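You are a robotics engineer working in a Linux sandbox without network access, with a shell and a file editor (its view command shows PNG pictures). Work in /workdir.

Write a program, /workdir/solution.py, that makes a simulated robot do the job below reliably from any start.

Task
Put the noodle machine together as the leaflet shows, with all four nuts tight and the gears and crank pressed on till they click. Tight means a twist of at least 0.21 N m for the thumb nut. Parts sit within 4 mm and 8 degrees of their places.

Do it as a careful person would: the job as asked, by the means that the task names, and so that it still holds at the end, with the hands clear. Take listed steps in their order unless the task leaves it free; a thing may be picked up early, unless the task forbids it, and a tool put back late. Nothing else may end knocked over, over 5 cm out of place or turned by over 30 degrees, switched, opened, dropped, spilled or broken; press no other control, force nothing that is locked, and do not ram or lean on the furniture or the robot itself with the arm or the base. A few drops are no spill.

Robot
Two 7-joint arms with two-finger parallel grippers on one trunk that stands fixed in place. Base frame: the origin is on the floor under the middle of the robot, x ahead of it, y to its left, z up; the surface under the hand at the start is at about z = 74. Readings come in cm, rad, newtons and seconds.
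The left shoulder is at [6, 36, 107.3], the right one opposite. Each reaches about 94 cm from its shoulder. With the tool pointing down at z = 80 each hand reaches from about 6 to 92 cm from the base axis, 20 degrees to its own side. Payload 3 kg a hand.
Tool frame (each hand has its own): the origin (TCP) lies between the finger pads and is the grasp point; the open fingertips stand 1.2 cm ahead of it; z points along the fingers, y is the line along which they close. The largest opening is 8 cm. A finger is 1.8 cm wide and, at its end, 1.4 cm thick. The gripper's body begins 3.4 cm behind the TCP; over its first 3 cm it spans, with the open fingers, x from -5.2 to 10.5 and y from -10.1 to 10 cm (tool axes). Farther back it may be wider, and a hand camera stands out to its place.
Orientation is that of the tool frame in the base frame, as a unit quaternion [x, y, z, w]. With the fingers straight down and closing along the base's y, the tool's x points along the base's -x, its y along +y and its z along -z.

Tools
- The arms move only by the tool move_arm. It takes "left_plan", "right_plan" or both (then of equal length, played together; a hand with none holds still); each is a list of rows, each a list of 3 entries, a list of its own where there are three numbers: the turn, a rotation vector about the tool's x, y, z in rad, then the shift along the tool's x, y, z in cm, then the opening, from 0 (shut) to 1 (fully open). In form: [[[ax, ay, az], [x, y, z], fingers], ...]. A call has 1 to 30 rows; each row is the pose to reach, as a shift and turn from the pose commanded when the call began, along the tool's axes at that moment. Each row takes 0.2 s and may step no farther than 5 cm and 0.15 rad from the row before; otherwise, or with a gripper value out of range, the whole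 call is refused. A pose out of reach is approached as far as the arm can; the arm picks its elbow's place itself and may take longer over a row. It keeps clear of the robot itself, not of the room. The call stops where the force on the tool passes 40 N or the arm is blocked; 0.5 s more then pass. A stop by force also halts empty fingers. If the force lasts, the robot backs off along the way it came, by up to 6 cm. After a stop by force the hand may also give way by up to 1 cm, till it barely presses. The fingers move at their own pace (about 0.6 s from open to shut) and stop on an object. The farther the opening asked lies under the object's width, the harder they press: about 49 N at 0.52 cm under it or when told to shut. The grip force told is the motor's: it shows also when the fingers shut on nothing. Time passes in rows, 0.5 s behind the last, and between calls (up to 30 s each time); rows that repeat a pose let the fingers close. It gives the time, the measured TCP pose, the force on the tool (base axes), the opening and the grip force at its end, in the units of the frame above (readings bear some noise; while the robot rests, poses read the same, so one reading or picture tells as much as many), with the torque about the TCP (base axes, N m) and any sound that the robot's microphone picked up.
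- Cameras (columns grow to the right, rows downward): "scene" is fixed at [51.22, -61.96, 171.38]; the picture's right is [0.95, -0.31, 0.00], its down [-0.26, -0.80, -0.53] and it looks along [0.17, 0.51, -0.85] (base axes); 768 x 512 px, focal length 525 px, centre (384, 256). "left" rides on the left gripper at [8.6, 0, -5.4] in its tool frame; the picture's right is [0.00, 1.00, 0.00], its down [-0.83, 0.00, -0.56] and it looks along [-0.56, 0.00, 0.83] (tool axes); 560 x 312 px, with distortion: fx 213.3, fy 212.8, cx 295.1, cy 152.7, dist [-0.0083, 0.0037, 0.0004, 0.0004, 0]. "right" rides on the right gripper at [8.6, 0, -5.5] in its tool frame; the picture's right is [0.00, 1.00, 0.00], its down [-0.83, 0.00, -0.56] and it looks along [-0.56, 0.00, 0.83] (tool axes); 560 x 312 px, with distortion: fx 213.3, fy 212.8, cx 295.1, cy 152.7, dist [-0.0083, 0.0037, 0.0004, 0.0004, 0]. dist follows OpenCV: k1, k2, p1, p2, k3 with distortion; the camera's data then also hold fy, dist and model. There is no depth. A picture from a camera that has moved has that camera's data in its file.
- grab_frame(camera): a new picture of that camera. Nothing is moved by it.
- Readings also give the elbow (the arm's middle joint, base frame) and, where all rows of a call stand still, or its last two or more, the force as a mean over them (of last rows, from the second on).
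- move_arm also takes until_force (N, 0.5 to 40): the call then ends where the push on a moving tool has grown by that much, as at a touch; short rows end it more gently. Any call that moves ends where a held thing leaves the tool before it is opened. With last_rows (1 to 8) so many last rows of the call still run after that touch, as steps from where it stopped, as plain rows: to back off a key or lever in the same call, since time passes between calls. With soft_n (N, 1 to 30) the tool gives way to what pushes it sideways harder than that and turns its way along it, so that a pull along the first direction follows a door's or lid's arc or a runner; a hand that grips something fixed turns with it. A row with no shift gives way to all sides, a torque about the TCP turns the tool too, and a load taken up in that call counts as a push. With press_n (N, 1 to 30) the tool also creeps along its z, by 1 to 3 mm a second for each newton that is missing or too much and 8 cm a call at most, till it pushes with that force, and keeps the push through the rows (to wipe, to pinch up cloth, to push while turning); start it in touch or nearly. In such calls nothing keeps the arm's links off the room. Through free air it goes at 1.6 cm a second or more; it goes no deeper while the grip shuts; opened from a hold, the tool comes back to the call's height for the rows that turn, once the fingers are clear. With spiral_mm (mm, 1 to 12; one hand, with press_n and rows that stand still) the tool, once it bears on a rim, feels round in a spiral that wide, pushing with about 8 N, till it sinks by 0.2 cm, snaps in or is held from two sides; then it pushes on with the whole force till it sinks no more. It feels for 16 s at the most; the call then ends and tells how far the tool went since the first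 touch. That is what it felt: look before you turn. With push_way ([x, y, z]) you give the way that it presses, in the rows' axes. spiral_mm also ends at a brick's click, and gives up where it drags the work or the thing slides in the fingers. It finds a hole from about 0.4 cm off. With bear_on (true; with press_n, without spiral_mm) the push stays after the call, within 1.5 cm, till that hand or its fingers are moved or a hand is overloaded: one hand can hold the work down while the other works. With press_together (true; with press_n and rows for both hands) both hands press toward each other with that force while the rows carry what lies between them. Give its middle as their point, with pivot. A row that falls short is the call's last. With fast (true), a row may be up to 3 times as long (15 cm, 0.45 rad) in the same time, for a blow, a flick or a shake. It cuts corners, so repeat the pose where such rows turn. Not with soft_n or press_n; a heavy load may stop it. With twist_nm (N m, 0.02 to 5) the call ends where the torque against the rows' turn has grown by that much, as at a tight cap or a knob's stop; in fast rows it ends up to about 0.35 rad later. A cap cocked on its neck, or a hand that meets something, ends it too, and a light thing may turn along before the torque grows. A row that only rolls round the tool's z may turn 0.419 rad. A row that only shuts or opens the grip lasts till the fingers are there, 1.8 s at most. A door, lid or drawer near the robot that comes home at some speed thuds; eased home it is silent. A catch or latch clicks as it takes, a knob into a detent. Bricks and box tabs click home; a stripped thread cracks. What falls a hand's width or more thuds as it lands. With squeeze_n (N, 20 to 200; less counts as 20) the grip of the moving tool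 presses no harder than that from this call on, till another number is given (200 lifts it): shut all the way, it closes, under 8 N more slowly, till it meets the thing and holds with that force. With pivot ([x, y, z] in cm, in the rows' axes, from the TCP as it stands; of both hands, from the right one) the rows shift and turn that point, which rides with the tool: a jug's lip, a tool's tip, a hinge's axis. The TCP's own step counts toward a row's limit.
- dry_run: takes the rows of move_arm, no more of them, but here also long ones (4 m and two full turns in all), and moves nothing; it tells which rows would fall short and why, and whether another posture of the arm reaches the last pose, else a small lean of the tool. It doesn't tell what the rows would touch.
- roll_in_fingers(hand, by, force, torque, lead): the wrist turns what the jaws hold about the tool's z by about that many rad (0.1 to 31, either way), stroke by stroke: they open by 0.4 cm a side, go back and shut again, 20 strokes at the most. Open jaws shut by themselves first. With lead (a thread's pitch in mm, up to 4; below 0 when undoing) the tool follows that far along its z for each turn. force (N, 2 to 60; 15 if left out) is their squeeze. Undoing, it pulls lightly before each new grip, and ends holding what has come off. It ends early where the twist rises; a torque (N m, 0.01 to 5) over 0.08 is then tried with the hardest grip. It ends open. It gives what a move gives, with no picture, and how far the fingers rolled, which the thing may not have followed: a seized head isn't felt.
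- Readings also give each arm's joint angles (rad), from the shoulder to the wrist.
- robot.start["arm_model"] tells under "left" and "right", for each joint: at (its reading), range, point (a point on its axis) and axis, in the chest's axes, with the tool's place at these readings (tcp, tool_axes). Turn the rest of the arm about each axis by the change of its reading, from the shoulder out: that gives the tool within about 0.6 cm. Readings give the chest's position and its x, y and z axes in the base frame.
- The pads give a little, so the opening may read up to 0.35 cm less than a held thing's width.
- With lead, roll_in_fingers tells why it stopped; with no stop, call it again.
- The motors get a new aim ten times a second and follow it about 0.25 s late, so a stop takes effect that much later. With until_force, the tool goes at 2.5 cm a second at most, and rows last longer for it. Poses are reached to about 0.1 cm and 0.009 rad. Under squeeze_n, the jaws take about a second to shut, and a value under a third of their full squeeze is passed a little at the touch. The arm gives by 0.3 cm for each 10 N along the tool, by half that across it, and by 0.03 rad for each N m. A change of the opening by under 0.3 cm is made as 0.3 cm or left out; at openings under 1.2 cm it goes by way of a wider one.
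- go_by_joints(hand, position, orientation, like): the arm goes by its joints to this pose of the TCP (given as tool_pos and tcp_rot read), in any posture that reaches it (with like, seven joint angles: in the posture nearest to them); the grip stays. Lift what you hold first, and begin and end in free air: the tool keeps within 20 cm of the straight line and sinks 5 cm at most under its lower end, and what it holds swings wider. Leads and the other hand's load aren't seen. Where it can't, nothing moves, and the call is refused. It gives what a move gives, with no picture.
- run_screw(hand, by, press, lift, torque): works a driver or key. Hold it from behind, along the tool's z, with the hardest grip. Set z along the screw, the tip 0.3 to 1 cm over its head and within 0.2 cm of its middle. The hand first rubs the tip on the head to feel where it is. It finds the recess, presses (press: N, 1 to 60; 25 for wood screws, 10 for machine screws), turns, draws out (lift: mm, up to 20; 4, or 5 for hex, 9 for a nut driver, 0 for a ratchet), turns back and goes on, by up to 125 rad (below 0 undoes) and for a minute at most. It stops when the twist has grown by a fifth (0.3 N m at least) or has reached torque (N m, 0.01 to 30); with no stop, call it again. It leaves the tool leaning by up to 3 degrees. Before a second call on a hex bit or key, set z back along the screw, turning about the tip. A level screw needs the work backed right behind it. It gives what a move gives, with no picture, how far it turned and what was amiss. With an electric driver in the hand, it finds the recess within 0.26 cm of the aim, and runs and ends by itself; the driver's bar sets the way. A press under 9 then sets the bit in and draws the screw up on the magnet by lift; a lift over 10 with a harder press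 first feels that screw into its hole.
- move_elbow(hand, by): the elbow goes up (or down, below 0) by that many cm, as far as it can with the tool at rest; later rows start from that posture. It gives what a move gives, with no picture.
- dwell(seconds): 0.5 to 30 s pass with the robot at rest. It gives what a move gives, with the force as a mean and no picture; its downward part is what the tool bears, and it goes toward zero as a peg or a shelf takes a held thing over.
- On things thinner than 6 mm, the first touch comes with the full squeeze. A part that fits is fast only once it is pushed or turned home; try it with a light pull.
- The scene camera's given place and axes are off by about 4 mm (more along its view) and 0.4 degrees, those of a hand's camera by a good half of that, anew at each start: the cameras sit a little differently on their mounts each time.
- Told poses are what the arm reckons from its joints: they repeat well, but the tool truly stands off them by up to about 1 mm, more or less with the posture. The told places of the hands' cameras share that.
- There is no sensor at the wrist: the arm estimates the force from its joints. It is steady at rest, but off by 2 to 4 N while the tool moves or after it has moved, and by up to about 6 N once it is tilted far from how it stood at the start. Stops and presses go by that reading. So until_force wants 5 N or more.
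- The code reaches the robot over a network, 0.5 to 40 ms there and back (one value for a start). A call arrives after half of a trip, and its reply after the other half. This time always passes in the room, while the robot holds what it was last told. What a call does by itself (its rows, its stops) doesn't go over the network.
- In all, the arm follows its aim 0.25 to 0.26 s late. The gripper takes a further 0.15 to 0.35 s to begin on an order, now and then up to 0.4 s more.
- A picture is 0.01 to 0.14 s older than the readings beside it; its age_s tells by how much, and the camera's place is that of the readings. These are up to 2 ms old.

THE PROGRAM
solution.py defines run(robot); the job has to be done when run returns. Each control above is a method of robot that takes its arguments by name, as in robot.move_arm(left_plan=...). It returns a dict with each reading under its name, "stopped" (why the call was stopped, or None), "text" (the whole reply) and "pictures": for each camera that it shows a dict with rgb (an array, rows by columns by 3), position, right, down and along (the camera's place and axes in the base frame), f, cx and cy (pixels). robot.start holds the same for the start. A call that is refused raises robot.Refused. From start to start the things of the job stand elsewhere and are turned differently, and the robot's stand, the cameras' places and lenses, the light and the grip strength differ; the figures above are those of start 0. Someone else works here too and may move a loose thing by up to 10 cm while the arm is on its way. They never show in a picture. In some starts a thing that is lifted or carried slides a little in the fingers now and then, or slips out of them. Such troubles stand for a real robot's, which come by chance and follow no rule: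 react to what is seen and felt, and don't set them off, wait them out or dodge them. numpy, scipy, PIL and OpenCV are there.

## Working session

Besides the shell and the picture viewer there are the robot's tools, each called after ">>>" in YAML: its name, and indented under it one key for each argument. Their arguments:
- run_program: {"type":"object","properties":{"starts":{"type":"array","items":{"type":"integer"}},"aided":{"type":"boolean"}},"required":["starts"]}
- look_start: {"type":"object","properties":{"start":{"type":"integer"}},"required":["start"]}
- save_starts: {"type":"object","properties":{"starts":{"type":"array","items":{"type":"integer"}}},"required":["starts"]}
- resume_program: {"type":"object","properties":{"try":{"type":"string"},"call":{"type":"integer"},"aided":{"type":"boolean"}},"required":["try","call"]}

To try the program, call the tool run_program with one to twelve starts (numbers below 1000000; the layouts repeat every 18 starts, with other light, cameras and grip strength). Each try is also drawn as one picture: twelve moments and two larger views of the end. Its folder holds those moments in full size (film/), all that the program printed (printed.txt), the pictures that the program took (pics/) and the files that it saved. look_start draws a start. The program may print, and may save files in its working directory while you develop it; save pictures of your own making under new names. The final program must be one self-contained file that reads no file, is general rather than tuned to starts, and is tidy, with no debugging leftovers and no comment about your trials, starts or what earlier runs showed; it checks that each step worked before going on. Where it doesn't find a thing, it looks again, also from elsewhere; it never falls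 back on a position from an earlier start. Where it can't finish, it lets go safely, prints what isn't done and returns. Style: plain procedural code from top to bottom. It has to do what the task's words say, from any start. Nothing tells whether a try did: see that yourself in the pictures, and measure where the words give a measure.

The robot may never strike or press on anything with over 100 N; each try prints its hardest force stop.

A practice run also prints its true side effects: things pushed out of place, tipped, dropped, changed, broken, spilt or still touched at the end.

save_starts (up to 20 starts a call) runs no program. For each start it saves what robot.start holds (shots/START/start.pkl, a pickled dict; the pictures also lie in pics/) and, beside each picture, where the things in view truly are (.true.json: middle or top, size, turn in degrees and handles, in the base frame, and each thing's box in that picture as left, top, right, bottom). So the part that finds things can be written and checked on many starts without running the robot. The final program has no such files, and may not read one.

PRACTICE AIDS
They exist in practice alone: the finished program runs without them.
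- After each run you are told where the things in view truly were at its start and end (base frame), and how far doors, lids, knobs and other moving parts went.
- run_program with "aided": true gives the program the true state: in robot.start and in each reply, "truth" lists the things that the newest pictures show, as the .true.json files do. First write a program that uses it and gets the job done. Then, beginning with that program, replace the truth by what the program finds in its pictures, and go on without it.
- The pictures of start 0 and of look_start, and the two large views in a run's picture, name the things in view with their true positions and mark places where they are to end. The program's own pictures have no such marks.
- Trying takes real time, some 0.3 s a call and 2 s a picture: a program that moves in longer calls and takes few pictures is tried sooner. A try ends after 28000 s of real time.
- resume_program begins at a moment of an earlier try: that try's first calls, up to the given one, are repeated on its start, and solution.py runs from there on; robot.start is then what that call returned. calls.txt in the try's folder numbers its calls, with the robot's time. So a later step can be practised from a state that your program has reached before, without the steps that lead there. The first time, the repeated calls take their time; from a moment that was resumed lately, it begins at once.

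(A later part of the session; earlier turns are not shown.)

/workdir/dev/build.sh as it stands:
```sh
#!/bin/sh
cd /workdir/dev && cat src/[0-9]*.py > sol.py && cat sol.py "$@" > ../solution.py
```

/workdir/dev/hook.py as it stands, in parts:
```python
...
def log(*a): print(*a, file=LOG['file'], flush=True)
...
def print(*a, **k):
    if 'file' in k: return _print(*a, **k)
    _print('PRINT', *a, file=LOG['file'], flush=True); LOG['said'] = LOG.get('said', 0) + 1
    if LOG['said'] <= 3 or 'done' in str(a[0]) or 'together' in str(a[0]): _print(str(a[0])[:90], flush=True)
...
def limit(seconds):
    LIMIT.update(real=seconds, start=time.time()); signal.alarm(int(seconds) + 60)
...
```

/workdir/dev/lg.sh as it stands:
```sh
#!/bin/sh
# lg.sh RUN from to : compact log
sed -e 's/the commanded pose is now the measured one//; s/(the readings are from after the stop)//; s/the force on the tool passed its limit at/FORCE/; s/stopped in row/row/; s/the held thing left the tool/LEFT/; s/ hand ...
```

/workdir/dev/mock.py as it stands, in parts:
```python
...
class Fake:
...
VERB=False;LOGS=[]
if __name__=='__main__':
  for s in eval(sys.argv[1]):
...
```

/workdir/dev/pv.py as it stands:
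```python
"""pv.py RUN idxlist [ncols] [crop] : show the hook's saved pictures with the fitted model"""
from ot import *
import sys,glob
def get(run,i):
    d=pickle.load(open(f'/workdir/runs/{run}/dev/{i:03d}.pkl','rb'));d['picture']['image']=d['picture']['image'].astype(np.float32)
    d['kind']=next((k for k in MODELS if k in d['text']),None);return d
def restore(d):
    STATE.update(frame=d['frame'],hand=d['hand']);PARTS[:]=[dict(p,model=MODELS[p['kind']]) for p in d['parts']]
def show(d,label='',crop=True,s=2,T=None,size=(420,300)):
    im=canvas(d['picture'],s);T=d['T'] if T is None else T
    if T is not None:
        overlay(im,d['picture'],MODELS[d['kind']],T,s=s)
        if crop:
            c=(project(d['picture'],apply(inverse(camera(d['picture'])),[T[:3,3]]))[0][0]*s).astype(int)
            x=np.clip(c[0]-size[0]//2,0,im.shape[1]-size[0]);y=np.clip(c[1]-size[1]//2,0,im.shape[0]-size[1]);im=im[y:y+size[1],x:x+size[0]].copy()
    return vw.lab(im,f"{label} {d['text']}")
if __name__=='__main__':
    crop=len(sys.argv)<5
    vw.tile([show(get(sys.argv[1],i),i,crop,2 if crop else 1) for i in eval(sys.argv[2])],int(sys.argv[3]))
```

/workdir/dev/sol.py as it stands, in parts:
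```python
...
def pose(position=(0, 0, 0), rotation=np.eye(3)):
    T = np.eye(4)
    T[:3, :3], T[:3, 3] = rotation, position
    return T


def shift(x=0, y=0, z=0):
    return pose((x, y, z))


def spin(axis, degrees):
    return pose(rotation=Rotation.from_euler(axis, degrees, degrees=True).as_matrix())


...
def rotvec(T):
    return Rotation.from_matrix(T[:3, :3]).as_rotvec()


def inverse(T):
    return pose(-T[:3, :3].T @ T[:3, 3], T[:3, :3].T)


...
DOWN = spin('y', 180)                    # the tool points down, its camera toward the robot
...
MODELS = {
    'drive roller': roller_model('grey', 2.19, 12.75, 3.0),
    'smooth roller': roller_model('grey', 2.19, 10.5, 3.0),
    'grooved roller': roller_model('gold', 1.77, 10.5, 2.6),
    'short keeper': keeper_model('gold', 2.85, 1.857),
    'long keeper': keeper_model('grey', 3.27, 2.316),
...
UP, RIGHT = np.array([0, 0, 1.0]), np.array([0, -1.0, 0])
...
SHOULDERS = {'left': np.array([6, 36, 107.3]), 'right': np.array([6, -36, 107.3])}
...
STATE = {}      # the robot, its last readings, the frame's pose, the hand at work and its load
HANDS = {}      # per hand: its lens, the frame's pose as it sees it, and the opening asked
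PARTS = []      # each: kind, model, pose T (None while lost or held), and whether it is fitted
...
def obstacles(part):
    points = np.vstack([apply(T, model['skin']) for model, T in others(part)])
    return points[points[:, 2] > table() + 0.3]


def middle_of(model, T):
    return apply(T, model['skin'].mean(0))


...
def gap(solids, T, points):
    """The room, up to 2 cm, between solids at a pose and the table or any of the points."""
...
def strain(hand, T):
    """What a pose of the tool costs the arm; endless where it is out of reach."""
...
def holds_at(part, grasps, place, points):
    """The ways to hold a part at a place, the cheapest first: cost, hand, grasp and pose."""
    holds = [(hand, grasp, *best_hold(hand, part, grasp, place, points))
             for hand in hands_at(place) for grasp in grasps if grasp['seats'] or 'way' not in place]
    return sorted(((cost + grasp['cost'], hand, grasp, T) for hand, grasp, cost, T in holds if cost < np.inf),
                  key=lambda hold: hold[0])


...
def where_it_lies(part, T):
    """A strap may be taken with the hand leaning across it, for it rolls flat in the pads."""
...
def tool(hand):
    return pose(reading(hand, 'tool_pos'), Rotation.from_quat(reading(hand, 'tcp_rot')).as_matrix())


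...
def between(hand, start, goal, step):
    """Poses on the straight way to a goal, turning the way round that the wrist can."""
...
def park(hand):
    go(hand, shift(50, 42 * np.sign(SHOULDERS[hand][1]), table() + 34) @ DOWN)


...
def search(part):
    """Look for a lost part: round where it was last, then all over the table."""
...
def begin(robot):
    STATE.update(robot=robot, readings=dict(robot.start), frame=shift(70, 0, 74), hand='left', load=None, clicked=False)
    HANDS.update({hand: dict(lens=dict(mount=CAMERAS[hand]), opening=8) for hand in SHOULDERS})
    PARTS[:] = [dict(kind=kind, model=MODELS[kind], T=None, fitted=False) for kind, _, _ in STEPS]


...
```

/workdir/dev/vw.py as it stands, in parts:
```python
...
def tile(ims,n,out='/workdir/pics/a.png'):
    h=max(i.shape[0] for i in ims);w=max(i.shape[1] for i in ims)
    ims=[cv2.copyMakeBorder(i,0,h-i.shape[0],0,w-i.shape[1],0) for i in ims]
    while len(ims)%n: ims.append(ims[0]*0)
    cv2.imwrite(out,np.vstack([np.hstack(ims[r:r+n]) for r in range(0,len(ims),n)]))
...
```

```bash
cd /workdir/dev; for s in 1 2; do echo "--- $s"; sh lg.sh 027_start$s "DROPPED" "XXXX" 200 | grep -v "close \|inspect\|search\|state \|spotted" | sed -e "s/('[a-z ]*', //g" | cut -c1-175 | grep -v "^\[.*gripped" | head -75; done
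```

```text
--- 1
== DROPPED nut over up -0.32 at [77.95 -25.94 82.96]
== IS nut up [0. 0. 1.] [78.81 -22.4 74.9] [[66.7, -17.3, 74.8], 0), [78.8, -22.4, 74.8], 0), [67.7, -33.4, 74.8], 0), [67.2, -39.7, 74.8], 0)]
== STORY nut up=1.0
== DROPPED black gear over up -0.47 at [65.9 -28. 82.01]
== IS black gear up [0. 0. 1.] [65.31 -22.42 74.71] [[73.4, -19.1, 75.1], 0)]
== STORY black gear up=1.0
 [101] move_arm [71.95 -42.03 81.95] [-3.9 -5.3 0.] 2.08 the right forearm leant on something, up to 4 N
== DROPPED short keeper over up -0.46 at [71.95 -42.03 82.02]
 [103] move_arm [72.33 -40.58 82.14] [-4.5 -5.6 3.] 8.0 the right forearm leant on something, up to 13 N | row 4 (right: the arm was blocked; 
PRINT short keeper: row 4 (right: the arm was blocked; 
 [104] move_arm [72.43 -39.89 82.2] [-4.7 -4.7 2.] 8.0 the right wrist leant on something, up to 26 N | row 4 (right: the arm was blocked (forearm on something outside); 
PRINT while making good: row 4 (right: the arm was blocked (forearm on something outside); 
 [105] move_arm [72.5 -39.86 82.21] [-4.8 -4.4 2.3] 8.0 the right wrist leant on something, up to 29 N | row 2 (right: the arm was blocked (forearm on something outside); 
PRINT while making good: row 2 (right: the arm was blocked (forearm on something outside); 
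 [106] move_arm [72.52 -39.85 82.23] [-4.4 -4. 2.7] 8.0 the right wrist leant on something, up to 27 N | row 2 (right: the arm was blocked (hand on something outside); 
PRINT while making good: row 2 (right: the arm was blocked (hand on something outside); 
 [107] move_arm [72.51 -39.85 82.26] [-4.3 -3.6 3.1] 8.0 the right wrist leant on something, up to 19 N | row 3 (right: the arm was blocked (hand on something outside); 
PRINT while making good: row 3 (right: the arm was blocked (hand on something outside); 
 [108] move_arm [72.48 -39.85 82.53] [-6.1 -3.9 2.] 1.38 the right wrist leant on something, up to 21 N | row 3 (right: the arm was blocked; 
PRINT chute: row 3 (right: the arm was blocked; 
 [109] move_arm [72.44 -39.85 82.54] [-6.3 -4.2 1.7] 1.38 the right wrist leant on something, up to 20 N | row 2 (right: the arm was blocked (hand on something outside); 
PRINT while making good: row 2 (right: the arm was blocked (hand on something outside); 
 [110] move_arm [72.56 -39.8 82.56] [-5.1 -4.4 2.3] 1.38 the right wrist leant on something, up to 20 N | row 2 (right: the arm was blocked (hand on something outside); 
PRINT while making good: row 2 (right: the arm was blocked (hand on something outside); 
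 [111] move_arm [72.54 -39.79 82.65] [-4.6 -3.3 2.2] 1.38 the right wrist leant on something, up to 30 N | row 3 (right: the arm was blocked; 
PRINT while making good: row 3 (right: the arm was blocked; 
 [112] move_arm [72.58 -39.79 82.68] [-4.5 -4. 2.] 1.38 the right wrist leant on something, up to 30 N | row 2 (right: the arm was blocked (hand on something outside); 
PRINT while making good: row 2 (right: the arm was blocked (hand on something outside); 
 [113] move_arm [73.17 -36.75 82.62] [-1.3 0.5 1.7] 3.08 the right wrist leant on something, up to 7 N
== DROPPED small gear over up -0.47 at [60.02 -32.08 80.9]
== IS small gear up [0.05 0.88 -0.47] [60.63 -32.88 75.51] [[73.4, -19.1, 75.1], 0)]
[150 362s] plan small gear right False [66. -28. 77.5 -57.99 140. 15.54] w 8.0 
[158 389s] held long keeper 0.73 [0.01 -0. 0.06 0.06 -0.17 -0.02] w 2.08 p39
== IS small gear up [0.05 0.88 -0.47] [60.63 -32.87 75.51] [[73.4, -19.1, 75.1], 0)]
[169 410s] plan small gear left True [60. -30. 76.41 61.68 148.9 -10.88] w 8.0 
[180 452s] held small gear 0.62 [-0.1 0. 0.1 -0.01 -0.27 0.] w 3.48 p47
[192 486s] held small gear 0.56 [-0.02 -0. 0.42 -0.02 1.3 0.01] w 2.0 p48
== IS small gear up [-0. -0. 1.] [59.89 -29.86 74.83] [[73.4, -19.1, 75.1], 0), [59.9, -29.9, 75.1], 0)]
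== STORY small gear up=-0.5 T up=-0.5 H up=1.0
== DROPPED long keeper over up -0.47 at [75.96 -44.01 81.06]
== IS long keeper up [0.13 0.99 -0.01] [80.13 -46.54 75.45] [[60.2, -17.6, 75.9], 0), [72.9, -38.6, 75.9], 180), [58.5, -25.4, 75.9], 0), ('long keepe
[231 581s] plan long keeper right False [78. -40. 76.21 -68.88 166.3 0.] w 7.95 
[239 604s] held red gear 0.54 [-0. 0. -0.06 -0.02 0.11 -0.] w 2.05 p63
== IS long keeper up [0.13 0.99 -0.01] [80.13 -46.54 75.45] [[60.2, -17.6, 75.9], 0), [72.9, -38.6, 75.9], 180), [58.5, -25.4, 75.9], 0), ('long keepe
[250 625s] plan long keeper right False [72. -48. 76.21 -46.59 173.87 0.] w 8.0 
[259 665s] held red gear 0.58 [-0. 0.01 -0.1 -0.04 -0.25 -0.] w 2.05 p69
== IS long keeper up [0.13 0.99 -0.01] [80.13 -46.54 75.45] [[60.2, -17.6, 75.9], 0), [72.9, -38.6, 75.9], 180), [58.5, -25.4, 75.9], 0), ('long keepe
[270 686s] plan long keeper right False [78. -38. 76.21 -68.88 166.3 0.] w 8.0 
[278 720s] held red gear 0.55 [0. 0. 0.06 -0.01 0.12 -0.] w 2.05 p74
== IS long keeper up [0.13 0.99 -0.01] [80.13 -46.54 75.45] [[60.2, -17.6, 75.9], 0), [72.9, -38.6, 75.9], 180), [58.5, -25.4, 75.9], 0), ('long keepe
[289 740s] plan long keeper right False [72. -46. 76.21 -46.59 173.87 0.] w 8.0 
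[298 781s] held red gear 0.59 [0. -0. -0.02 0.03 -0.37 -0.] w 2.05 p80
== IS long keeper up [0.13 0.99 -0.01] [80.13 -46.54 75.45] [[60.2, -17.6, 75.9], 0), [72.9, -38.6, 75.9], 180), [58.5, -25.4, 75.9], 0), ('long keepe
[309 803s] plan long keeper right False [80. -38. 76.21 -68.88 166.3 0.] w 8.0 
[317 841s] held red gear 0.52 [0. 0. 0.03 0.01 0.12 0.] w 2.05 p87
== STORY long keeper up=-0.0 T up=-0.0 T up=-0.0 T up=-0.0 T up=-0.0 T
 [338] move_arm [75.94 -28.03 83.96] [-3.2 -1.3 -5.2] 7.95 heard: thud
== DROPPED nut over up -0.31 at [75.94 -28.03 83.96]
== IS nut up [0. 0. 1.] [79.04 -28.72 74.89] [[66.7, -17.3, 74.8], 0), [79.0, -28.7, 74.8], 0), [67.7, -33.4, 74.8], 0), [67.2, -39.7, 74.8], 0)
== STORY nut up=1.0
== DROPPED crank side up 0.42 at [58.45 -35.92 82.99]
== IS crank up [-0.07 -1. -0.03] [67.42 -36.73 74.88] []
[377 980s] plan crank right False [72. -24. 75.71 -90. 155.88 0.] w 7.95 
[386 1007s] held nut 0.78 [-0. -0. -0. -0.01 0.23 0.] w 2.7 p111
== IS crank up [-0.07 -1. -0.03] [67.42 -36.73 74.88] []
[397 1026s] plan crank right False [70. -30. 75.71 -68.88 166.3 0.] w 7.97 
[405 1067s] held nut 0.72 [-0. 0. -0.01 0.02 0.07 -0.] w 2.7 p118
== IS crank up [-0.07 -1. -0.03] [67.42 -36.7 74.89] []
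[416 1086s] plan crank right False [78. -22. 75.71 -90. 155.88 0.] w 8.0 
[425 1125s] held nut 0.76 [-0. 0. -0.11 0.01 0.53 -0.] w 2.7 p125
== IS crank up [-0.07 -1. -0.03] [67.42 -36.7 74.89] []
== STORY crank up=-0.0 T up=-0.0 T up=-0.0 T up=-0.0 NOPLAN
--- 2
== DROPPED nut side up 0.42 at [80.06 -40.01 83.06]
== IS nut up [0. -0. -1.] [78.66 -42.64 74.72] []
[67 162s] plan nut right False [68. -32. 76.24 -68.88 166.3 0.] w 7.99 
[76 210s] held black gear 0.56 [0. 0. -0.01 0.02 0.51 -0.] w 2.05 p10
== IS nut up [0. -0. -1.] [78.66 -42.64 74.72] []
== STORY nut up=-1.0 T up=-1.0 NOPLAN
 [95] move_arm [65.55 -34.23 85.81] [-0.9 1.3 1.6] 1.98 right hand out of reach, approached as far as the arm can: row 19 (row 19: joint 2, 5 at its end (1 is at the shoulder)
PRINT small gear: the arm fell short
 [97] move_arm [73.95 -19.59 81.67] [0.4 0.3 2.3] 1.98 row 13 (right: FORCE 40 N ; 
PRINT while making good: row 13 (right: FORCE 40 N ; 
PRINT while making good: the arm fell short
 [99] move_arm [73.4 -19.41 83.2] [-1.2 0.2 1.5] 1.98 row 7 (right: FORCE 40 N ; 
PRINT while making good: row 7 (right: FORCE 40 N ; 
== DROPPED short keeper over up -0.47 at [78.04 -21.97 81.94]
== IS short keeper up [0. -0. -1.] [78.31 -24.13 75.48] []
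[139 379s] plan short keeper left True [56.6 -20. 77.37 179.32 -0. 15.69] w 7.99 
[149 414s] held short keeper 0.67 [-0.07 0. -0.06 -0.03 -1.8 0.02] w 2.08 p33
[163 452s] held short keeper 0.73 [-0.14 -0.01 0.06 -0.03 1.49 -0.11] w 2.08 p34
== IS short keeper up [0. -0. 1.] [58.06 -19.99 76.24] []
== STORY short keeper up=-1.0 H up=1.0
== DROPPED chute over up -0.37 at [82.04 -23.98 82.04]
== IS chute up [0. -0. 1.] [88.87 -17.97 74.54] []
== STORY chute up=1.0
== DROPPED black gear over up -0.47 at [68.01 -31.96 81.11]
== IS black gear up [0. 0. 1.] [66.32 -27.05 74.73] []
== STORY black gear up=1.0
== DROPPED red gear over up -0.47 at [68.05 -34.05 82.03]
PRINT a red gear is not to be found
PRINT a black gear is not to be found
== STORY red gear LOST
== DROPPED nut over up -0.31 at [72.04 -32.07 81.06]
== IS nut up [-0. 0. 1.] [71.56 -28.95 74.93] []
== STORY nut up=1.0
```

```bash
cd /workdir/dev; for s in 4 7; do echo "--- $s"; sh lg.sh 027_start$s "DROPPED" "XXXX" 300 | grep -v "close \|inspect\|search\|state \|spotted\|STORY\|while making\|leant on" | sed -e "s/('[a-z ]*', //g; s/\[\[.*//; s/approached as far as the arm can//" | cut -c1-190 | grep -v "^\[.*gripped" | head -60; done
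```

```text
--- 4
== DROPPED nut over up -0.31 at [75.98 -21.92 82.05]
== IS nut up [0. 1. 0.06] [76.28 -16.55 75.46] 
== DROPPED black gear side up 0.43 at [80.02 -32.01 82.99]
== IS black gear up [-0. -0. 1.] [78.09 -23.64 74.75] 
 [115] move_arm [72.08 -42.07 83.04] [-0.6 -0.8 1.1] 8.0 heard: thud
== DROPPED chute side up 0.39 at [72.08 -42.07 83.04]
== IS chute up [-0. 0. 1.] [80.08 -37.12 74.57] 
== DROPPED nut over up -0.31 at [71.99 -25.97 82.08]
== IS nut up [-0. 0.66 0.75] [72.86 -23.5 75.21] 
[156 386s] plan nut right False [66.52 -24.3 75.75 -35.16 -131.21 -14.56] w 8.0 
[166 426s] held nut 0.85 [-0.32 -0. 0.42 -0. -0.62 -0.] w 2.66 p41
== IS nut up [0. 0. 1.] [66.03 -24.07 74.92] 
== DROPPED short keeper over up -0.47 at [71.94 -41.99 80.99]
== IS short keeper up [-0. 0. -1.] [72.59 -43.12 75.51] 
[202 508s] plan short keeper left True [58.6 -20. 77.54 173.87 -0. 46.59] w 8.0 
[211 534s] held short keeper 0.75 [-0.04 -0.01 -0.03 -0.05 -1.18 -0.06] w 5.69 p55
 [213] move_arm [62.68 -22.05 90.03] [-2.5 2.3 -2.9] 5.69 left hand out of reach, : row 5 (row 5: joint 6 at its end (1 is at the shoulder); short by 1.6 cm and 0.087 rad)
PRINT short keeper: the arm fell short
[221 566s] held short keeper 0.74 [-0.06 0.01 0.05 0. -0.7 0.02] w 5.69 p56
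== IS short keeper up [-0. 0. -1.] [72.6 -43.11 75.5] 
[226 575s] plan short keeper left True [58.6 -20. 77.54 173.87 -0. 46.59] w 6.69 
[236 602s] held short keeper 0.74 [-0.03 -0.01 -0. -0.03 -1.17 -0.11] w 5.69 p58
 [238] move_arm [62.59 -21.98 90.] [-1.3 1.5 -1.3] 5.69 left hand out of reach, : row 5 (row 5: joint 6 at its end (1 is at the shoulder); short by 1.5 cm and 0.087 rad)
PRINT short keeper: the arm fell short
[246 633s] held short keeper 0.75 [-0.09 0.01 0.07 0.04 -0.86 -0.03] w 5.69 p59
== IS short keeper up [-0. 0. -1.] [72.76 -43.05 75.48] []
[251 643s] plan short keeper left True [58.6 -20. 77.54 173.87 -0. 46.59] w 6.69 
[261 668s] held short keeper 0.77 [-0.02 -0.01 -0.03 -0.11 -1.16 -0.02] w 5.69 p61
 [263] move_arm [62.6 -22.02 90.01] [-1.5 2.6 -2.5] 5.69 left hand out of reach, : row 5 (row 5: joint 6 at its end (1 is at the shoulder); short by 1.1 cm and 0.052 rad)
PRINT short keeper: the arm fell short
[271 700s] held short keeper 0.71 [0.22 0.01 0.24 -0.02 -3.26 0.06] w 5.69 p62
== IS short keeper up [-0. 0. -1.] [72.89 -42.93 75.47] []
[276 710s] plan short keeper left True [58.6 -20. 77.54 173.87 -0. 46.59] w 6.67 
[286 736s] held short keeper 0.76 [0.05 -0.01 -0.09 -0.01 -1.67 -0.11] w 5.69 p64
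 [288] move_arm [62.67 -22.08 90.03] [-3. 0.8 -1.7] 5.69 left hand out of reach, : row 5 (row 5: joint 6 at its end (1 is at the shoulder); short by 1.9 cm and 0.105 rad)
PRINT short keeper: the arm fell short
[296 767s] held short keeper 0.75 [0.01 0.01 -0.06 0.06 3.02 -0.02] w 5.69 p65
== IS short keeper up [-0. 0. -1.] [72.98 -42.92 75.45] []
[301 776s] plan short keeper left True [58.6 -20. 77.54 173.87 -0. 46.59] w 6.69 
[311 803s] held short keeper 0.75 [-0. -0.01 -0.05 -0.01 -1.31 -0.14] w 5.7 p67
 [313] move_arm [62.64 -22.01 90.06] [-1.1 1.6 -2.7] 5.7 left hand out of reach, : row 5 (row 5: joint 6 at its end (1 is at the shoulder); short by 1.5 cm and 0.087 rad)
PRINT short keeper: the arm fell short
[321 834s] held short keeper 0.71 [0. 0.01 -0.04 -0.07 2.49 -0.01] w 5.7 p68
no upset small gear
== DROPPED red gear side up 0.42 at [67.94 -46. 83.02]
== IS red gear up [-0. -0. 1.] [67.83 -43.43 74.74] 
== DROPPED short keeper over up -0.47 at [84.02 -23.98 83.12]
== IS short keeper up [0. 1. 0.] [90.19 -23.75 75.09] 
== DROPPED long keeper over up -0.47 at [68.09 -35.96 81.09]
== IS long keeper up [0.01 0.99 -0.17] [68.58 -33.23 75.31] 
[410 1042s] plan long keeper left True [58.6 -18. 77.62 169.14 -0. 61.56] w 7.98 
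[420 1074s] held long keeper 0.77 [-0.07 0.02 -0. 0. 1.21 -0.15] w 6.61 p101
[434 1110s] held long keeper 0.93 [0.05 0.01 -0.05 -0.06 0.52 0.06] w 2.1 p102
== IS long keeper up [-0. 0. 1.] [60.01 -18.12 76.26] 
--- 7
== DROPPED nut over up -0.3 at [65.96 -40.03 83.03]
== IS nut up [0. 0. 1.] [65.62 -36.85 74.84] 
== DROPPED black gear over up -0.47 at [71.96 -38.01 80.87]
== IS black gear up [0. -0. 1.] [72.75 -33.12 74.65] 
== DROPPED short keeper over up -0.46 at [66.03 -23.99 82.03]
== IS short keeper up [0. 1. 0.] [70.04 -19.98 74.97] 
== DROPPED nut over up -0.31 at [64.03 -40.1 81.93]
PRINT nut: row 2 (right: the arm was blocked; 
== DROPPED small gear side up 0.42 at [58.03 -19.9 82.92]
== IS small gear up [-0. 0. 1.] [58.51 -19.87 74.78] 
== DROPPED long keeper side up 0.42 at [67.96 -37.99 82.84]
== IS long keeper up [-0. -0. 1.] [65.52 -33.52 76.21] 
== DROPPED crank over up -0.47 at [74.47 -26.03 82.97]
== IS crank up [-0.06 -1. 0.05] [77.84 -22.76 74.86] []
[215 535s] plan crank right False [82. -28. 76.15 -68.88 166.3 0.] w 7.96 
[224 577s] held small gear 0.57 [-0. 0.01 0.09 -0.04 -0.38 0.] w 2.02 p65
== IS crank up [-0.06 -1. 0.05] [77.89 -22.78 74.88] []
[235 598s] plan crank right False [63.64 -23.4 78.37 -46.7 -112.74 -26.96] w 8.01 
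[245 629s] held crank 0.73 [0.06 0. 0.01 -0.14 -0.81 0.08] w 1.76 p71
== IS crank up [0.02 -0.02 1.] [62.05 -24.04 76.06] []
 [265] move_arm [82.03 -20.01 82.87] [1.3 -3.4 3.7] 8.01 heard: thud
== DROPPED chute side up 0.41 at [82.03 -20.01 82.87]
== IS chute up [-0. -0. 1.] [87.98 -14.07 74.46] 
== DROPPED short keeper over up -0.47 at [76.08 -28.02 81.97]
== IS short keeper up [0. 0.01 -1.] [77.07 -29.68 75.38] 
[303 767s] plan short keeper right False [78. -42. 76.15 -68.88 166.3 0.] w 7.96 
[312 808s] held black gear 0.59 [0. 0. -0.02 0.01 -0.04 0.] w 2.0 p94
== IS short keeper up [0. 0.01 -1.] [77.07 -29.68 75.38] 
[323 829s] plan short keeper right False [72. -28. 76.15 -46.59 173.87 0.] w 7.94 
[332 874s] held small gear 0.51 [-0. 0. -0.02 -0.01 -0.1 0.] w 2.05 p99
== IS short keeper up [0. 0.01 -1.] [77.06 -29.7 75.38] 
[343 893s] plan short keeper right False [78. -20. 76.15 -90. 155.88 0.] w 7.99 
[351 938s] held small gear 0.55 [-0. 0. 0.02 -0.03 -0.7 0.] w 2.05 p106
== IS short keeper up [0. 0.01 -1.] [77.06 -29.7 75.38] 
== DROPPED red gear side up 0.42 at [67.98 -40.01 82.93]
== IS red gear up [0. -0. 1.] [67.38 -37.06 74.66] 
```

```bash
cd /workdir/dev; for s in 9 12; do echo "--- $s"; sh lg.sh 027_start$s "DROPPED" "XXXX" 300 | grep -v "close \|inspect\|search\|state \|spotted\|STORY\|while making\|leant on" | sed -e "s/('[a-z ]*', //g; s/\[\[.*//; s/approached as far as the arm can//" | cut -c1-190 | grep -v "^\[.*gripped" | head -70; done
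```

```text
--- 9
== DROPPED red gear side up 0.41 at [66.02 -41.97 82.91]
== IS red gear up [0. -0. 1.] [67.57 -39.49 74.68] 
 [92] move_arm [59.93 -19.62 80.26] [0.1 -1.7 -0.6] 0.0 row 6 (right: LEFT; 
PRINT short keeper: row 6 (right: LEFT; 
== DROPPED crank over up -0.39 at [68.47 -25.5 82.96]
== IS crank up [-0.06 -1. 0.03] [67.56 -20.25 74.92] []
[131 319s] plan crank right False [66. -28. 77.09 -166.3 68.88 0.] w 8.0 
[140 359s] held short keeper 0.69 [-0.08 -0.01 0.03 0.21 0.66 -0.1] w 5.7 p40
== IS crank up [-0.06 -1. 0.03] [67.56 -20.25 74.92] []
[151 380s] plan crank right False [60. -20. 77.09 -127.28 127.28 0.] w 8.0 
[160 413s] held short keeper 0.74 [0.02 -0. -0.01 0.01 -0. -0.01] w 5.7 p48
== IS crank up [-0.06 -1. 0.03] [67.56 -20.25 74.92] []
[171 433s] plan crank right False [68. -28. 77.09 -127.28 127.28 0.] w 8.0 
[180 463s] held short keeper 0.77 [-0. -0. 0.01 -0.01 -0.36 0.03] w 5.7 p54
== IS crank up [-0.06 -1. 0.03] [67.56 -20.25 74.92] []
[191 483s] plan crank right False [78. -24. 77.24 -127.28 127.28 0.] w 8.0 
[199 510s] held short keeper 0.77 [0.04 -0. -0.07 0. 0.02 0.09] w 2.08 p62
== IS crank up [-0.06 -1. 0.03] [67.56 -20.25 74.92] []
[210 530s] plan crank right False [66. -44. 77.24 0. 180. 0.] w 8.0 
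[218 557s] held long keeper 0.63 [0.03 0.01 -0.11 -0.01 0.1 -0.05] w 2.1 p69
 [236] move_arm [60.64 -31.34 82.71] [-0.3 -1.2 1.5] 0.0 right hand out of reach, : row 10 (row 10: joint 6 at its end (1 is at the shoulder); short by 0.4 cm and 0.105 rad) | row 11 (right:
PRINT short keeper: row 11 (right: LEFT; 
== DROPPED nut over up -0.31 at [80.02 -40.03 80.99]
== IS nut up [-0.05 0.44 0.9] [80.63 -37.17 75.14] 
[274 684s] plan nut right False [62.11 -25.81 75.91 83.33 -144.33 10.97] w 7.98 
[283 720s] held nut 0.59 [-0. 0. 0.02 -0.02 -0.04 -0.] w 2.72 p90
== IS nut up [0. 0. 1.] [61.96 -25.96 74.87] 
== DROPPED chute over up 0.67 at [82.03 -31.96 82.05]
== IS chute up [-0. -0. 1.] [88.95 -28.22 74.48] 
== DROPPED small gear side up 0.43 at [77.95 -34.02 84.03]
== IS small gear up [-0. -0. 1.] [78.37 -34.69 74.81] 
== DROPPED black gear over up -0.47 at [74.04 -41.99 80.96]
== IS black gear up [0. 0. -1.] [73.82 -42.98 75.43] 
[369 925s] plan black gear left True [60. -20. 76.19 90. 155.88 -0.] w 7.98 
[379 963s] held black gear 0.43 [-0. -0. -0.06 0. 0.38 -0.] w 4.34 p119
[393 1000s] held black gear 0.55 [0. -0. 0.11 -0.01 0.4 -0.] w 2.0 p120
== IS black gear up [0. -0. 1.] [60.09 -20.09 74.67] 
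--- 12
== DROPPED nut over up -0.3 at [75.99 -31.95 82.05]
== IS nut up [0. 0. 1.] [76.68 -28.58 74.94] 
== DROPPED nut over up -0.3 at [80.01 -40.02 81.03]
== IS nut up [0. 0. 1.] [81.13 -36.67 74.95] 
 [100] move_arm [73.98 -38.55 79.55] [1.1 -3. -1.7] 0.0 row 5 (right: LEFT; 
PRINT black gear: row 5 (right: LEFT; 
PRINT short keeper: it is not where it was
== DROPPED long keeper over up -0.47 at [60.08 -30.03 81.06]
== IS long keeper up [0. 0. -1.] [61.66 -30.02 75.45] 
[162 397s] plan long keeper left True [63.01 -25.01 77.46 61.68 148.9 -10.88] w 8.0 
[171 430s] held long keeper 0.56 [-0.09 0. -0.04 0.04 -1.32 0.25] w 2.08 p48
[185 470s] held long keeper 0.62 [0.05 -0. -0.05 -0.02 0.44 -0.11] w 2.08 p49
== IS long keeper up [-0. -0. 1.] [64.27 -26.04 76.32] 
PRINT short keeper: it is not where it was
== DROPPED small gear over up -0.47 at [73.98 -28.06 82.07]
== IS small gear up [0. 0.89 -0.45] [73.23 -16.17 75.55] 
[239 599s] plan small gear right False [64. -16. 75.79 -122.05 122.05 10.68] w 7.98 
 [247] move_arm [63.96 -15.93 79.7] [-0.5 -0.3 -1.] 0.0 row 9 (right: LEFT; 
PRINT small gear: row 9 (right: LEFT; 
== IS small gear up [0. 0.89 -0.45] [73.23 -16.17 75.55] 
[263 657s] plan small gear right False [72. -24. 76.25 -90. 155.88 0.] w 8.0 
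[272 684s] held small gear 0.50 [-0. 0. -0.03 0.01 -0.3 0.] w 2.04 p80
== IS small gear up [0. 0.89 -0.45] [73.23 -16.17 75.55] 
== DROPPED crank over up -0.31 at [74.45 -32.41 81.96]
== IS crank up [-0.07 1. 0.05] [71.06 -30.57 74.96] []
[307 759s] plan crank left True [54.48 -16. 76. 0. 165. 0.] w 7.98 
[316 794s] held crank 0.50 [0.11 0.04 -0.09 -0.04 0.18 0.05] w 0.65 p94
 [318] move_arm [62.52 -22.06 93.97] [-0.2 -0.9 -2.9] 0.65 left hand out of reach, : row 10 (row 10: joint 1 at its end (1 is at the shoulder); short by 0.5 cm and 0.035 rad)
PRINT crank: the arm fell short
[325 824s] held crank 0.38 [0.08 -0. -0.08 -0.05 -0.09 0.15] w 0.65 p95
== IS crank up [-0.07 1. 0.05] [71.03 -30.66 74.97] []
[330 833s] plan crank left True [54.48 -16. 76. 0. 165. 0.] w 1.54 
[340 861s] held crank 0.52 [0.22 0.05 0.07 -0.07 5.82 0.15] w 0.65 p97
 [342] move_arm [62.56 -22. 94.06] [-0.4 -2.1 -1.] 0.65 left hand out of reach, : row 11 (row 11: joint 1 at its end (1 is at the shoulder); short by 1.7 cm and 0.105 rad)
PRINT crank: the arm fell short
[350 892s] held crank 0.40 [-0. -0.02 0.04 -0. 0.16 0.18] w 0.63 p98
== IS crank up [-0.07 1. 0.05] [71.1 -30.84 74.98] []
[355 901s] plan crank left True [54.48 -16. 76. 0. 165. 0.] w 1.53 
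[365 928s] held crank 0.53 [0.1 0.04 -0.05 -0.04 0.04 0.06] w 0.65 p100
 [367] move_arm [62.65 -22.01 94.06] [-0.2 -2.3 -2.3] 0.65 left hand out of reach, : row 10 (row 10: joint 1 at its end (1 is at the shoulder); short by 0.7 cm and 0.035 rad)
PRINT crank: the arm fell short
[374 958s] held crank 0.39 [0.04 -0. -0.03 -0.04 -0.15 0.16] w 0.65 p101
== IS crank up [-0.07 1. 0.05] [71.24 -30.97 74.99] []
[379 968s] plan crank right False [70.42 -32.74 78.47 -90.73 -90.73 -52.38] w 1.54 
[388 994s] held crank 0.58 [-0.06 0. 0.47 -0.01 -0.99 -0.04] w 1.74 p103
== IS crank up [0. 0. 1.] [72.11 -32.19 76.08] []
```

```bash
cd /workdir/dev; cat > t27.py <<'EOF'
from mock import *
import glob,sol
def load(path):
    r=Fake();begin(r);s=pickle.load(open(path,'rb'));STATE.update(s['state']);HANDS.update(s['hands']);PARTS[:]=[dict(p,model=MODELS[p['kind']]) for p in s['parts']];return r
def fallen(path):
    kind=path.split('fallen_')[1][:-4].replace('_',' ');load(path)
    return kind,[p for p in PARTS if p['kind']==kind and p['T'] is not None and p['T'][2,2]<0.98][-1]
if __name__=='__main__':
  for path in sorted(glob.glob('../runs/027_*/state_fallen_*.pkl')):
    kind,part=fallen(path);m=part['model'];pts=obstacles(part);st=where_it_lies(part,part['T'])
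    h=holds_at(part,m['pinches'],st,pts)
    tilts=sorted({int(round(np.degrees(np.arccos(-x[3][2,2])))) for x in h})
    print(path[12:-4].replace('/state_fallen',''),middle_of(m,part['T']).round(),'up',part['T'][2,:3].round(1),'room',round(gap(m['solids'],shift(z=2)@part['T'],pts+2*UP),1),'holds',[(hh,sum(x[1]==hh for x in h)) for hh in SHOULDERS],tilts,{x[2]['width'] for x in h})
EOF
timeout 500 python3 t27.py; grep -n "def \|range" kin.py | head -20; python3 - <<'EOF'
import pickle
s=pickle.load(open('/workdir/shots/3/start.pkl','rb'))
for h in ('left','right'):
    a=s['arm_model'][h]; print(h, a if h=='left' else [j['range'] for j in a['joints']] if 'joints' in a else '')
EOF
```

```text
start1_crank [ 67. -37.  75.] up [-0.1 -1.  -0. ] room 0.2 holds [('left', 0), ('right', 12)] [4, 11, 19, 26, 34] {0.5, 1.84}
start1_long_keeper [ 80. -47.  75.] up [ 0.1  1.  -0. ] room 2.0 holds [('left', 0), ('right', 8)] [7, 17] {6.54}
start1_small_gear [ 61. -33.  76.] up [ 0.   0.9 -0.5] room 2.0 holds [('left', 0), ('right', 26)] [11, 17, 20, 30, 44] {3.6}
start12_crank [ 71. -31.  75.] up [-0.1  1.   0.1] room 0.6 holds [('left', 0), ('right', 14)] [5, 12, 13, 18, 19, 27] {0.5, 1.84}
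start12_long_keeper [ 62. -30.  75.] up [ 0.  0. -1.] room 0.8 holds [('left', 0), ('right', 5)] [0, 15] {2.04}
start12_small_gear [ 73. -16.  76.] up [ 0.   0.9 -0.5] room 1.6 holds [('left', 0), ('right', 0)] [] set()
start2_nut [ 79. -43.  75.] up [ 0. -0. -1.] room 2.0 holds [('left', 0), ('right', 2)] [0] {2.8}
start2_short_keeper [ 78. -24.  75.] up [ 0. -0. -1.] room 2.0 holds [('left', 0), ('right', 12)] [0, 15] {2.04, 5.7}
start4_long_keeper [ 69. -33.  75.] up [ 0.   1.  -0.2] room 0.0 holds [('left', 0), ('right', 24)] [5, 10, 20, 25] {6.54}
start4_nut [ 76. -17.  75.] up [0.  1.  0.1] room 0.3 holds [('left', 0), ('right', 0)] [] set()
start4_short_keeper [ 73. -43.  75.] up [-0.  0. -1.] room 1.1 holds [('left', 0), ('right', 10)] [0, 15] {2.04, 5.7}
start7_crank [ 78. -23.  75.] up [-0.1 -1.   0. ] room 1.8 holds [('left', 0), ('right', 7)] [4, 13, 18, 28] {1.84}
start7_short_keeper [ 77. -30.  75.] up [ 0.  0. -1.] room 1.9 holds [('left', 0), ('right', 12)] [0, 15] {2.04, 5.7}
start9_black_gear [ 74. -43.  75.] up [ 0.  0. -1.] room 2.0 holds [('left', 0), ('right', 36)] [0, 15, 30, 45] {4.699999999999999}
start9_crank [ 68. -20.  75.] up [-0.1 -1.   0. ] room -0.1 holds [('left', 0), ('right', 0)] [] set()
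start9_nut [ 81. -37.  75.] up [-0.1  0.4  0.9] room 0.0 holds [('left', 0), ('right', 20)] [5, 12, 26] {2.8}
7:def Rz(d): return Rot.from_euler('z', d, degrees=True).as_matrix()
8:def Ry(d): return Rot.from_euler('y', d, degrees=True).as_matrix()
9:def Rx(d): return Rot.from_euler('x', d, degrees=True).as_matrix()
10:def fk(h,q,pts=False):
12:    for i in range(7):
19:def ik(h,p,R,q0=None,w=0.02):
20:    m=M[h];q0=np.array(m['at']) if q0 is None else np.array(q0);lo,hi=np.array(m['range']).T
21:    def f(q):
29:    for x in range(86,100,2):
left {'at': [0.12689, -0.12741, 0.11083, 2.03366, 0.01484, 1.23517, 0.23143], 'range': [[-2.86234, 2.86234], [-1.72788, 1.72788], [-2.86234, 2.86234], [0.10472, 3.03687], [-2.86234, 2.86234], [-0.57596, 3.12414], [-3.64774, 2.07694]], 'point': [[6.0, 36.0, 0.0], [6.0, 36.0, 0.0], [2.02, 36.51, 31.34], [9.97, 34.57, 32.39], [47.87, 25.5, 27.5], [47.87, 25.5, 27.5], [56.43, 23.48, 16.8]], 'axis': [[0.0, 0.0, -1.0], [0.1266, 0.992, 0.0], [0.126, -0.0161, -0.9919], [0.2346, 0.972, 0.014], [-0.9187, 0.217, 0.3299], [0.2298, 0.9732, 0.0], [0.0006, -0.0001, 1.0]], 'slides': [False, False, False, False, False, False, False], 'tcp': [56.42, 23.48, 6.8], 'tool_axes': [[-1.0, 0.0005, 0.0006], [0.0005, 1.0, 0.0001], [-0.0006, 0.0001, -1.0]]}
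right 
```

```bash
cd /workdir/dev; for s in 9 12; do grep -B2 -A7 "not where it was" ../runs/027_start$s/log.txt | cut -c1-150 | sed 's/  */ /g'; echo; done; grep -A22 "DROPPED red gear" ../runs/027_start2/log.txt | cut -c1-130 | sed 's/  */ /g'; grep -h "spotted" ../runs/027_*/log.txt | awk '{print $3,$4,$5,$6}' | grep -o "[a-z ]* 0\.[0-9]*" | sort -k1,2 | awk '{v=$NF;$NF="";if(!($0 in m)||v<m[$0])m[$0]=v;n[$0]++;s[$0]+=v}END{for(k in m)print k,m[k],s[k]/n[k],n[k]}'
```

```text
== state nut at call 41 cpu 44
[47 126s] close nut 0.18 [-0.75 -0.1 0. 0. -0. 0.19] w 3.78 p1
PRINT nut: it is not where it was
== state red_gear at call 49 cpu 45
[52 136s] close red gear 0.64 [-0.05 -0.02 0. -0.01 -0.01 -0.03] w 3.08 p2
[55 144s] gripped 39.4 [-0.04 -0.02 -0.04 0.26 0.22 -0.04] w 2.0 
== DROPPED red gear side up 0.41 at [ 66.02 -41.97 82.91]
[67 167s] search nut w 8.0 p3
[67 167s] search nut w 8.0 p4
[67 167s] search nut w 8.0 p5

== state short_keeper at call 102 cpu 68
[104 258s] close short keeper 0.43 [-0.04 -0.09 0.01 -0.01 0.01 -0.55] w 3.0 p19
PRINT short keeper: it is not where it was
== state long_keeper at call 106 cpu 70
[108 265s] close long keeper 0.72 [-0.08 -0.05 0.02 -0. -0.02 0.25] w 3.0 p20
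[111 272s] gripped 40.5 [ 0.04 0.01 -0.04 0.22 -0.14 -0.52] w 2.08 
== DROPPED long keeper over up -0.47 at [ 60.08 -30.03 81.06]
[125 303s] search short keeper w 8.0 p21
[125 303s] search short keeper w 8.0 p22
[125 303s] search short keeper w 8.0 p23
--
== state short_keeper at call 199 cpu 123
[201 517s] close short keeper 0.40 [ 0.09 0. 0.01 0.01 -0.01 0.85] w 3.01 p55
PRINT short keeper: it is not where it was
== state small_gear at call 203 cpu 125
[205 525s] close small gear 0.62 [-0.1 -0.16 -0. 0.01 -0. -0.01] w 3.01 p56
[208 532s] gripped 41.0 [-0.01 0.06 -0.06 -0.26 0.31 0.21] w 2.02 
== DROPPED small gear over up -0.47 at [ 73.98 -28.06 82.07]
[221 559s] search short keeper w 7.98 p57
[221 559s] search short keeper w 7.98 p58
[221 559s] search short keeper w 7.98 p59

== DROPPED red gear over up -0.47 at [ 68.05 -34.05 82.03]
[246 657s] search red gear w 7.99 p57
[246 657s] search red gear w 7.99 p58
[246 657s] search red gear w 7.99 p59
[252 668s] close short keeper 0.70 [-0.01 -0.02 -0.01 -0.06 0.01 -0.11] w 7.99 p60
[252 668s] close nut 0.73 [ 0. -0. -0. 0. -0.02 -0.02] w 7.99 p61
[252 668s] close black gear 0.42 [-0.05 0.13 -0.02 -0.01 -0.02 -0.02] w 7.99 p62
[252 668s] inspect red gear [ 68.05 -28.45 76.33 0. 0. 0. ] w 7.99 p63
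[252 668s] inspect red gear [ 68.05 -28.45 76.33 0. 0. 0. ] w 7.99 p64
[252 668s] inspect red gear [ 68.05 -28.45 76.33 0. 0. 0. ] w 7.99 p65
[259 689s] close long keeper 0.82 [ 0.01 -0.01 -0.01 0.05 -0. 0.03] w 7.99 p66
[259 689s] close nut 0.77 [ 0.01 -0.01 -0.01 -0.01 -0. -0.01] w 7.99 p67
[259 689s] inspect red gear [ 68.05 -26.05 75.79 0. 0. 0. ] w 7.99 p68
[259 689s] inspect red gear [ 68.05 -26.05 75.79 0. 0. 0. ] w 7.99 p69
[259 689s] inspect red gear [ 68.05 -26.05 75.79 0. 0. 0. ] w 7.99 p70
[266 709s] close short keeper 0.75 [ 0.01 0.02 -0. -0.07 0.08 -0.07] w 7.99 p71
[266 709s] inspect red gear [ 67.25 -30.85 76.33 0. 0. 0. ] w 7.99 p72
[266 709s] inspect red gear [ 67.25 -30.85 76.33 0. 0. 0. ] w 7.99 p73
[266 709s] inspect red gear [ 67.25 -30.85 76.33 0. 0. 0. ] w 7.99 p74
[273 724s] search red gear w 7.99 p75
[273 724s] search red gear w 7.99 p76
[273 724s] search red gear w 7.99 p77
[279 738s] close short keeper 0.70 [-0.01 -0.04 -0.02 -0.04 0.01 0.01] w 7.99 p78
spotted short keeper  0.49 0.691481 27
spotted strap  0.74 0.789167 12
spotted nut  0.63 0.741905 42
spotted crank  0.49 0.655 12
spotted black gear  0.53 0.601333 15
spotted small gear  0.58 0.699565 23
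spotted drive roller  0.59 0.628333 6
spotted grooved roller  0.66 0.734167 12
spotted long keeper  0.56 0.717 20
spotted chute  0.70 0.795 10
spotted smooth roller  0.64 0.705 6
spotted red gear  0.58 0.695 14
```

```bash
cd /workdir/dev; python3 - <<'EOF'
from pv import *
ims=[show(get(r,i),f'{r[4:]} {i}',True,2) for r,i in (('027_start9',1),('027_start12',19),('027_start12',55),('027_start2',62),('027_start2',63),('027_start2',64))if 1] if 0 else []
for r,i in (('027_start9',1),('027_start12',19),('027_start12',55),('027_start2',62),('027_start2',64),('027_start2',65)):
    d=get(r,i);im=show(d,f'{r[4:]} {i}',False,1);ims.append(im)
vw.tile(ims,2)
EOF
grep -h "close " ../runs/027_*/log.txt | grep -o "close [a-z ]* 0\.[0-9]*" | sort -k1,3 | awk '{v=$NF;$NF="";if(!($0 in m))m[$0]="";if(v<0.53)m[$0]=m[$0]" "v;n[$0]++;s[$0]+=v}END{for(k in m)print k,m[k],"|",s[k]/n[k],n[k]}'
```

```text
close chute   | 0.807143 7
close black gear   0.42 | 0.607 20
close small gear   0.34 0.52 | 0.593704 27
close short keeper   0.40 0.43 | 0.660455 44
close crank   0.47 0.50 0.52 0.52 | 0.628333 12
close nut   0.18 | 0.709538 65
close red gear   | 0.669167 12
close long keeper   | 0.732353 34
```

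View /workdir/pics/a.png

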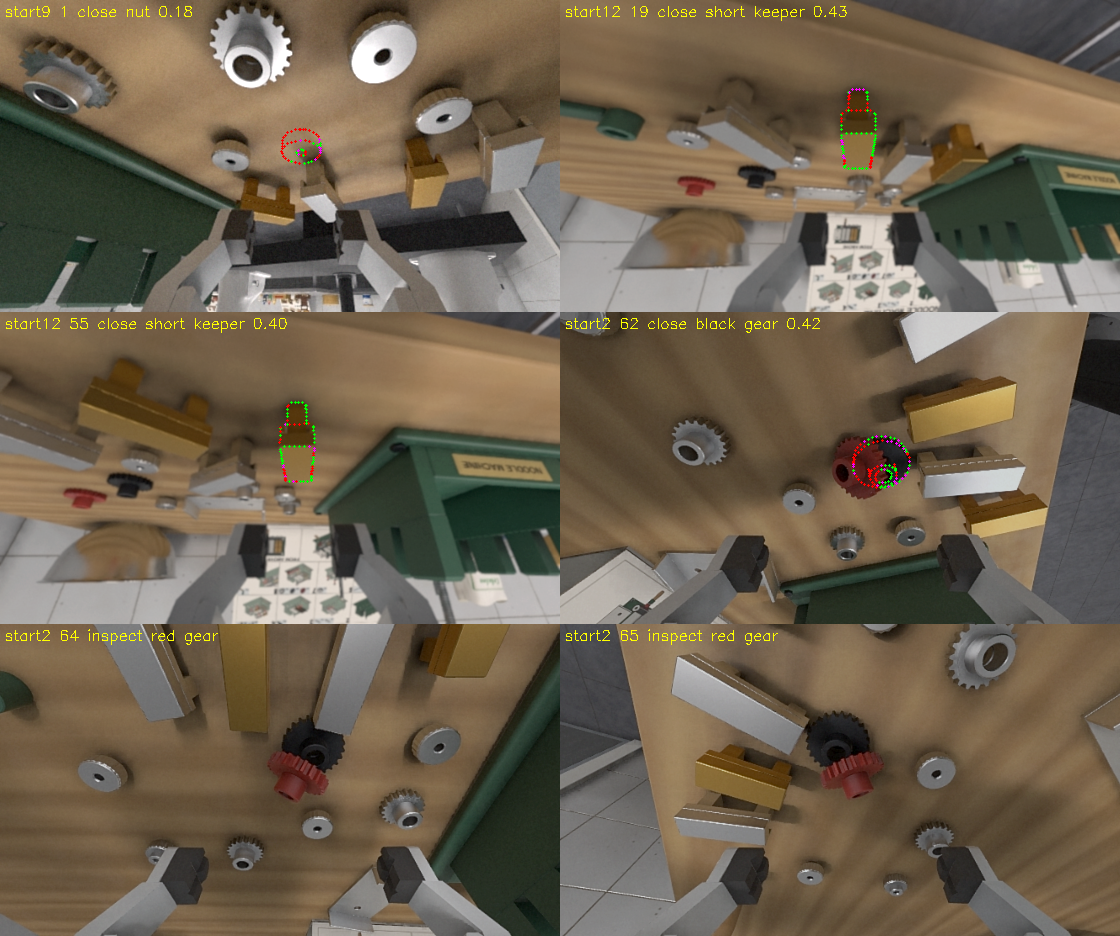

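```bash
cd /workdir/dev; cat > u5.py <<'EOF'
def run(robot):
    limit(900); begin(robot)
    for h in ('left','right'): STATE['hand']=h; park(h)
    log({k:v for k,v in STATE['readings'].items() if 'joint' in k})
    shown=0;res=[];t0=time.time()
    for h in ('left','right'):
        side=np.sign(SHOULDERS[h][1])
        for spot in ((62,-22,92),(62,-22,102),(62,16,92)):
            for tilt in (90,60,45):
                for az in (0,35):
                    line=''
                    for roll in range(0,360,45):
                        T=pose(spot)@spin('z',side*az)@spin('x',-side*tilt)@DOWN@spin('z',roll)
                        if strain(h,T)>3: line+='.';continue
                        path=between(h,tool(h),T@shift(z=-14),6)+[T];path=path[::-(-len(path)//29)]+[T]
                        rows=[[rotvec(S).tolist(),S[:3,3].tolist(),1] for S in [inverse(tool(h))@P for P in path]]
                        try: r=robot.dry_run(**{h+'_plan':rows})
                        except robot.Refused as e: log('REFUSED',e);line+='R';continue
                        txt=r['text'];ok='short' not in txt or 'no row' in txt.lower()
                        res.append(txt)
                        if shown<2 or (shown<6 and 'joint' in txt): log(list(r),repr(txt[:600]));shown+=1
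                        m=re.search(r'joint ([\d, ]+) at',txt);line+=m[1][0] if m else 'O' if ok else 'x'
                    log(h,spot,tilt,az,line)
    log(time.time()-t0,len(res));log(Counter(re.sub(r'[\d.]+','N',t)[:150] for t in res).most_common(6))
EOF
sh build.sh hook.py u5.py
```

```text
(no output)
```

>>> run_program:
  starts: [3]
  aided: true

```text
start 3: the program ran to its end; ended at 10 s after 254 calls; force stops 0; side effects: none; picture: runs/028_start3/film.png
truly, at the start (base frame, cm): grooved roller middle [58.5, 28.3, 76.6], turned -14.0 degrees; grooved roller middle [65.1, 26.6, 76.6], turned -14.0 degrees; smooth roller middle [71.7, 24.9, 77.0], turned -14.0 degrees; long drive roller middle [78.0, 22.2, 77.0], turned -14.0 degrees; short keeper middle [58.9, -17.1, 75.9], turned -85.0 degrees; short keeper middle [61.2, -30.1, 75.9], turned -71.0 degrees; long keeper middle [57.5, -22.5, 75.9], turned -84.0 degrees; long keeper middle [60.2, -36.7, 75.9], turned -108.0 degrees; top strap middle [88.4, 17.2, 75.6], turned -77.0 degrees; top strap middle [92.9, 18.3, 75.6], turned -77.0 degrees; feed chute middle [90.8, -21.6, 75.2], turned -79.0 degrees; thumb nut middle [65.5, -20.3, 74.8], turned -122.0 degrees; thumb nut middle [75.2, -25.1, 74.8], turned -60.0 degrees; thumb nut middle [69.6, -37.5, 74.8], turned -86.0 degrees; thumb nut middle [70.3, -43.2, 74.8], turned -69.0 degrees; small gear middle [81.1, -17.4, 75.1], turned -112.0 degrees
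truly, at the end (base frame, cm): grooved roller middle [58.5, 28.3, 76.6], turned -14.0 degrees; grooved roller middle [65.1, 26.6, 76.6], turned -14.0 degrees; smooth roller middle [71.7, 24.9, 77.0], turned -14.0 degrees; long drive roller middle [78.0, 22.2, 77.0], turned -14.0 degrees; short keeper middle [58.9, -17.1, 75.9], turned -85.0 degrees; short keeper middle [61.2, -30.1, 75.9], turned -71.0 degrees; long keeper middle [57.5, -22.5, 75.9], turned -84.0 degrees; long keeper middle [60.2, -36.7, 75.9], turned -108.0 degrees; top strap middle [88.4, 17.2, 75.6], turned -77.0 degrees; top strap middle [92.9, 18.3, 75.6], turned -77.0 degrees; feed chute middle [90.8, -21.6, 75.2], turned -79.0 degrees; thumb nut middle [65.5, -20.3, 74.8], turned -122.0 degrees; thumb nut middle [75.2, -25.1, 74.8], turned -60.0 degrees; thumb nut middle [69.6, -37.5, 74.8], turned -86.0 degrees; thumb nut middle [70.3, -43.2, 74.8], turned -69.0 degrees; small gear middle [81.1, -17.4, 75.1], turned -112.0 degrees
```

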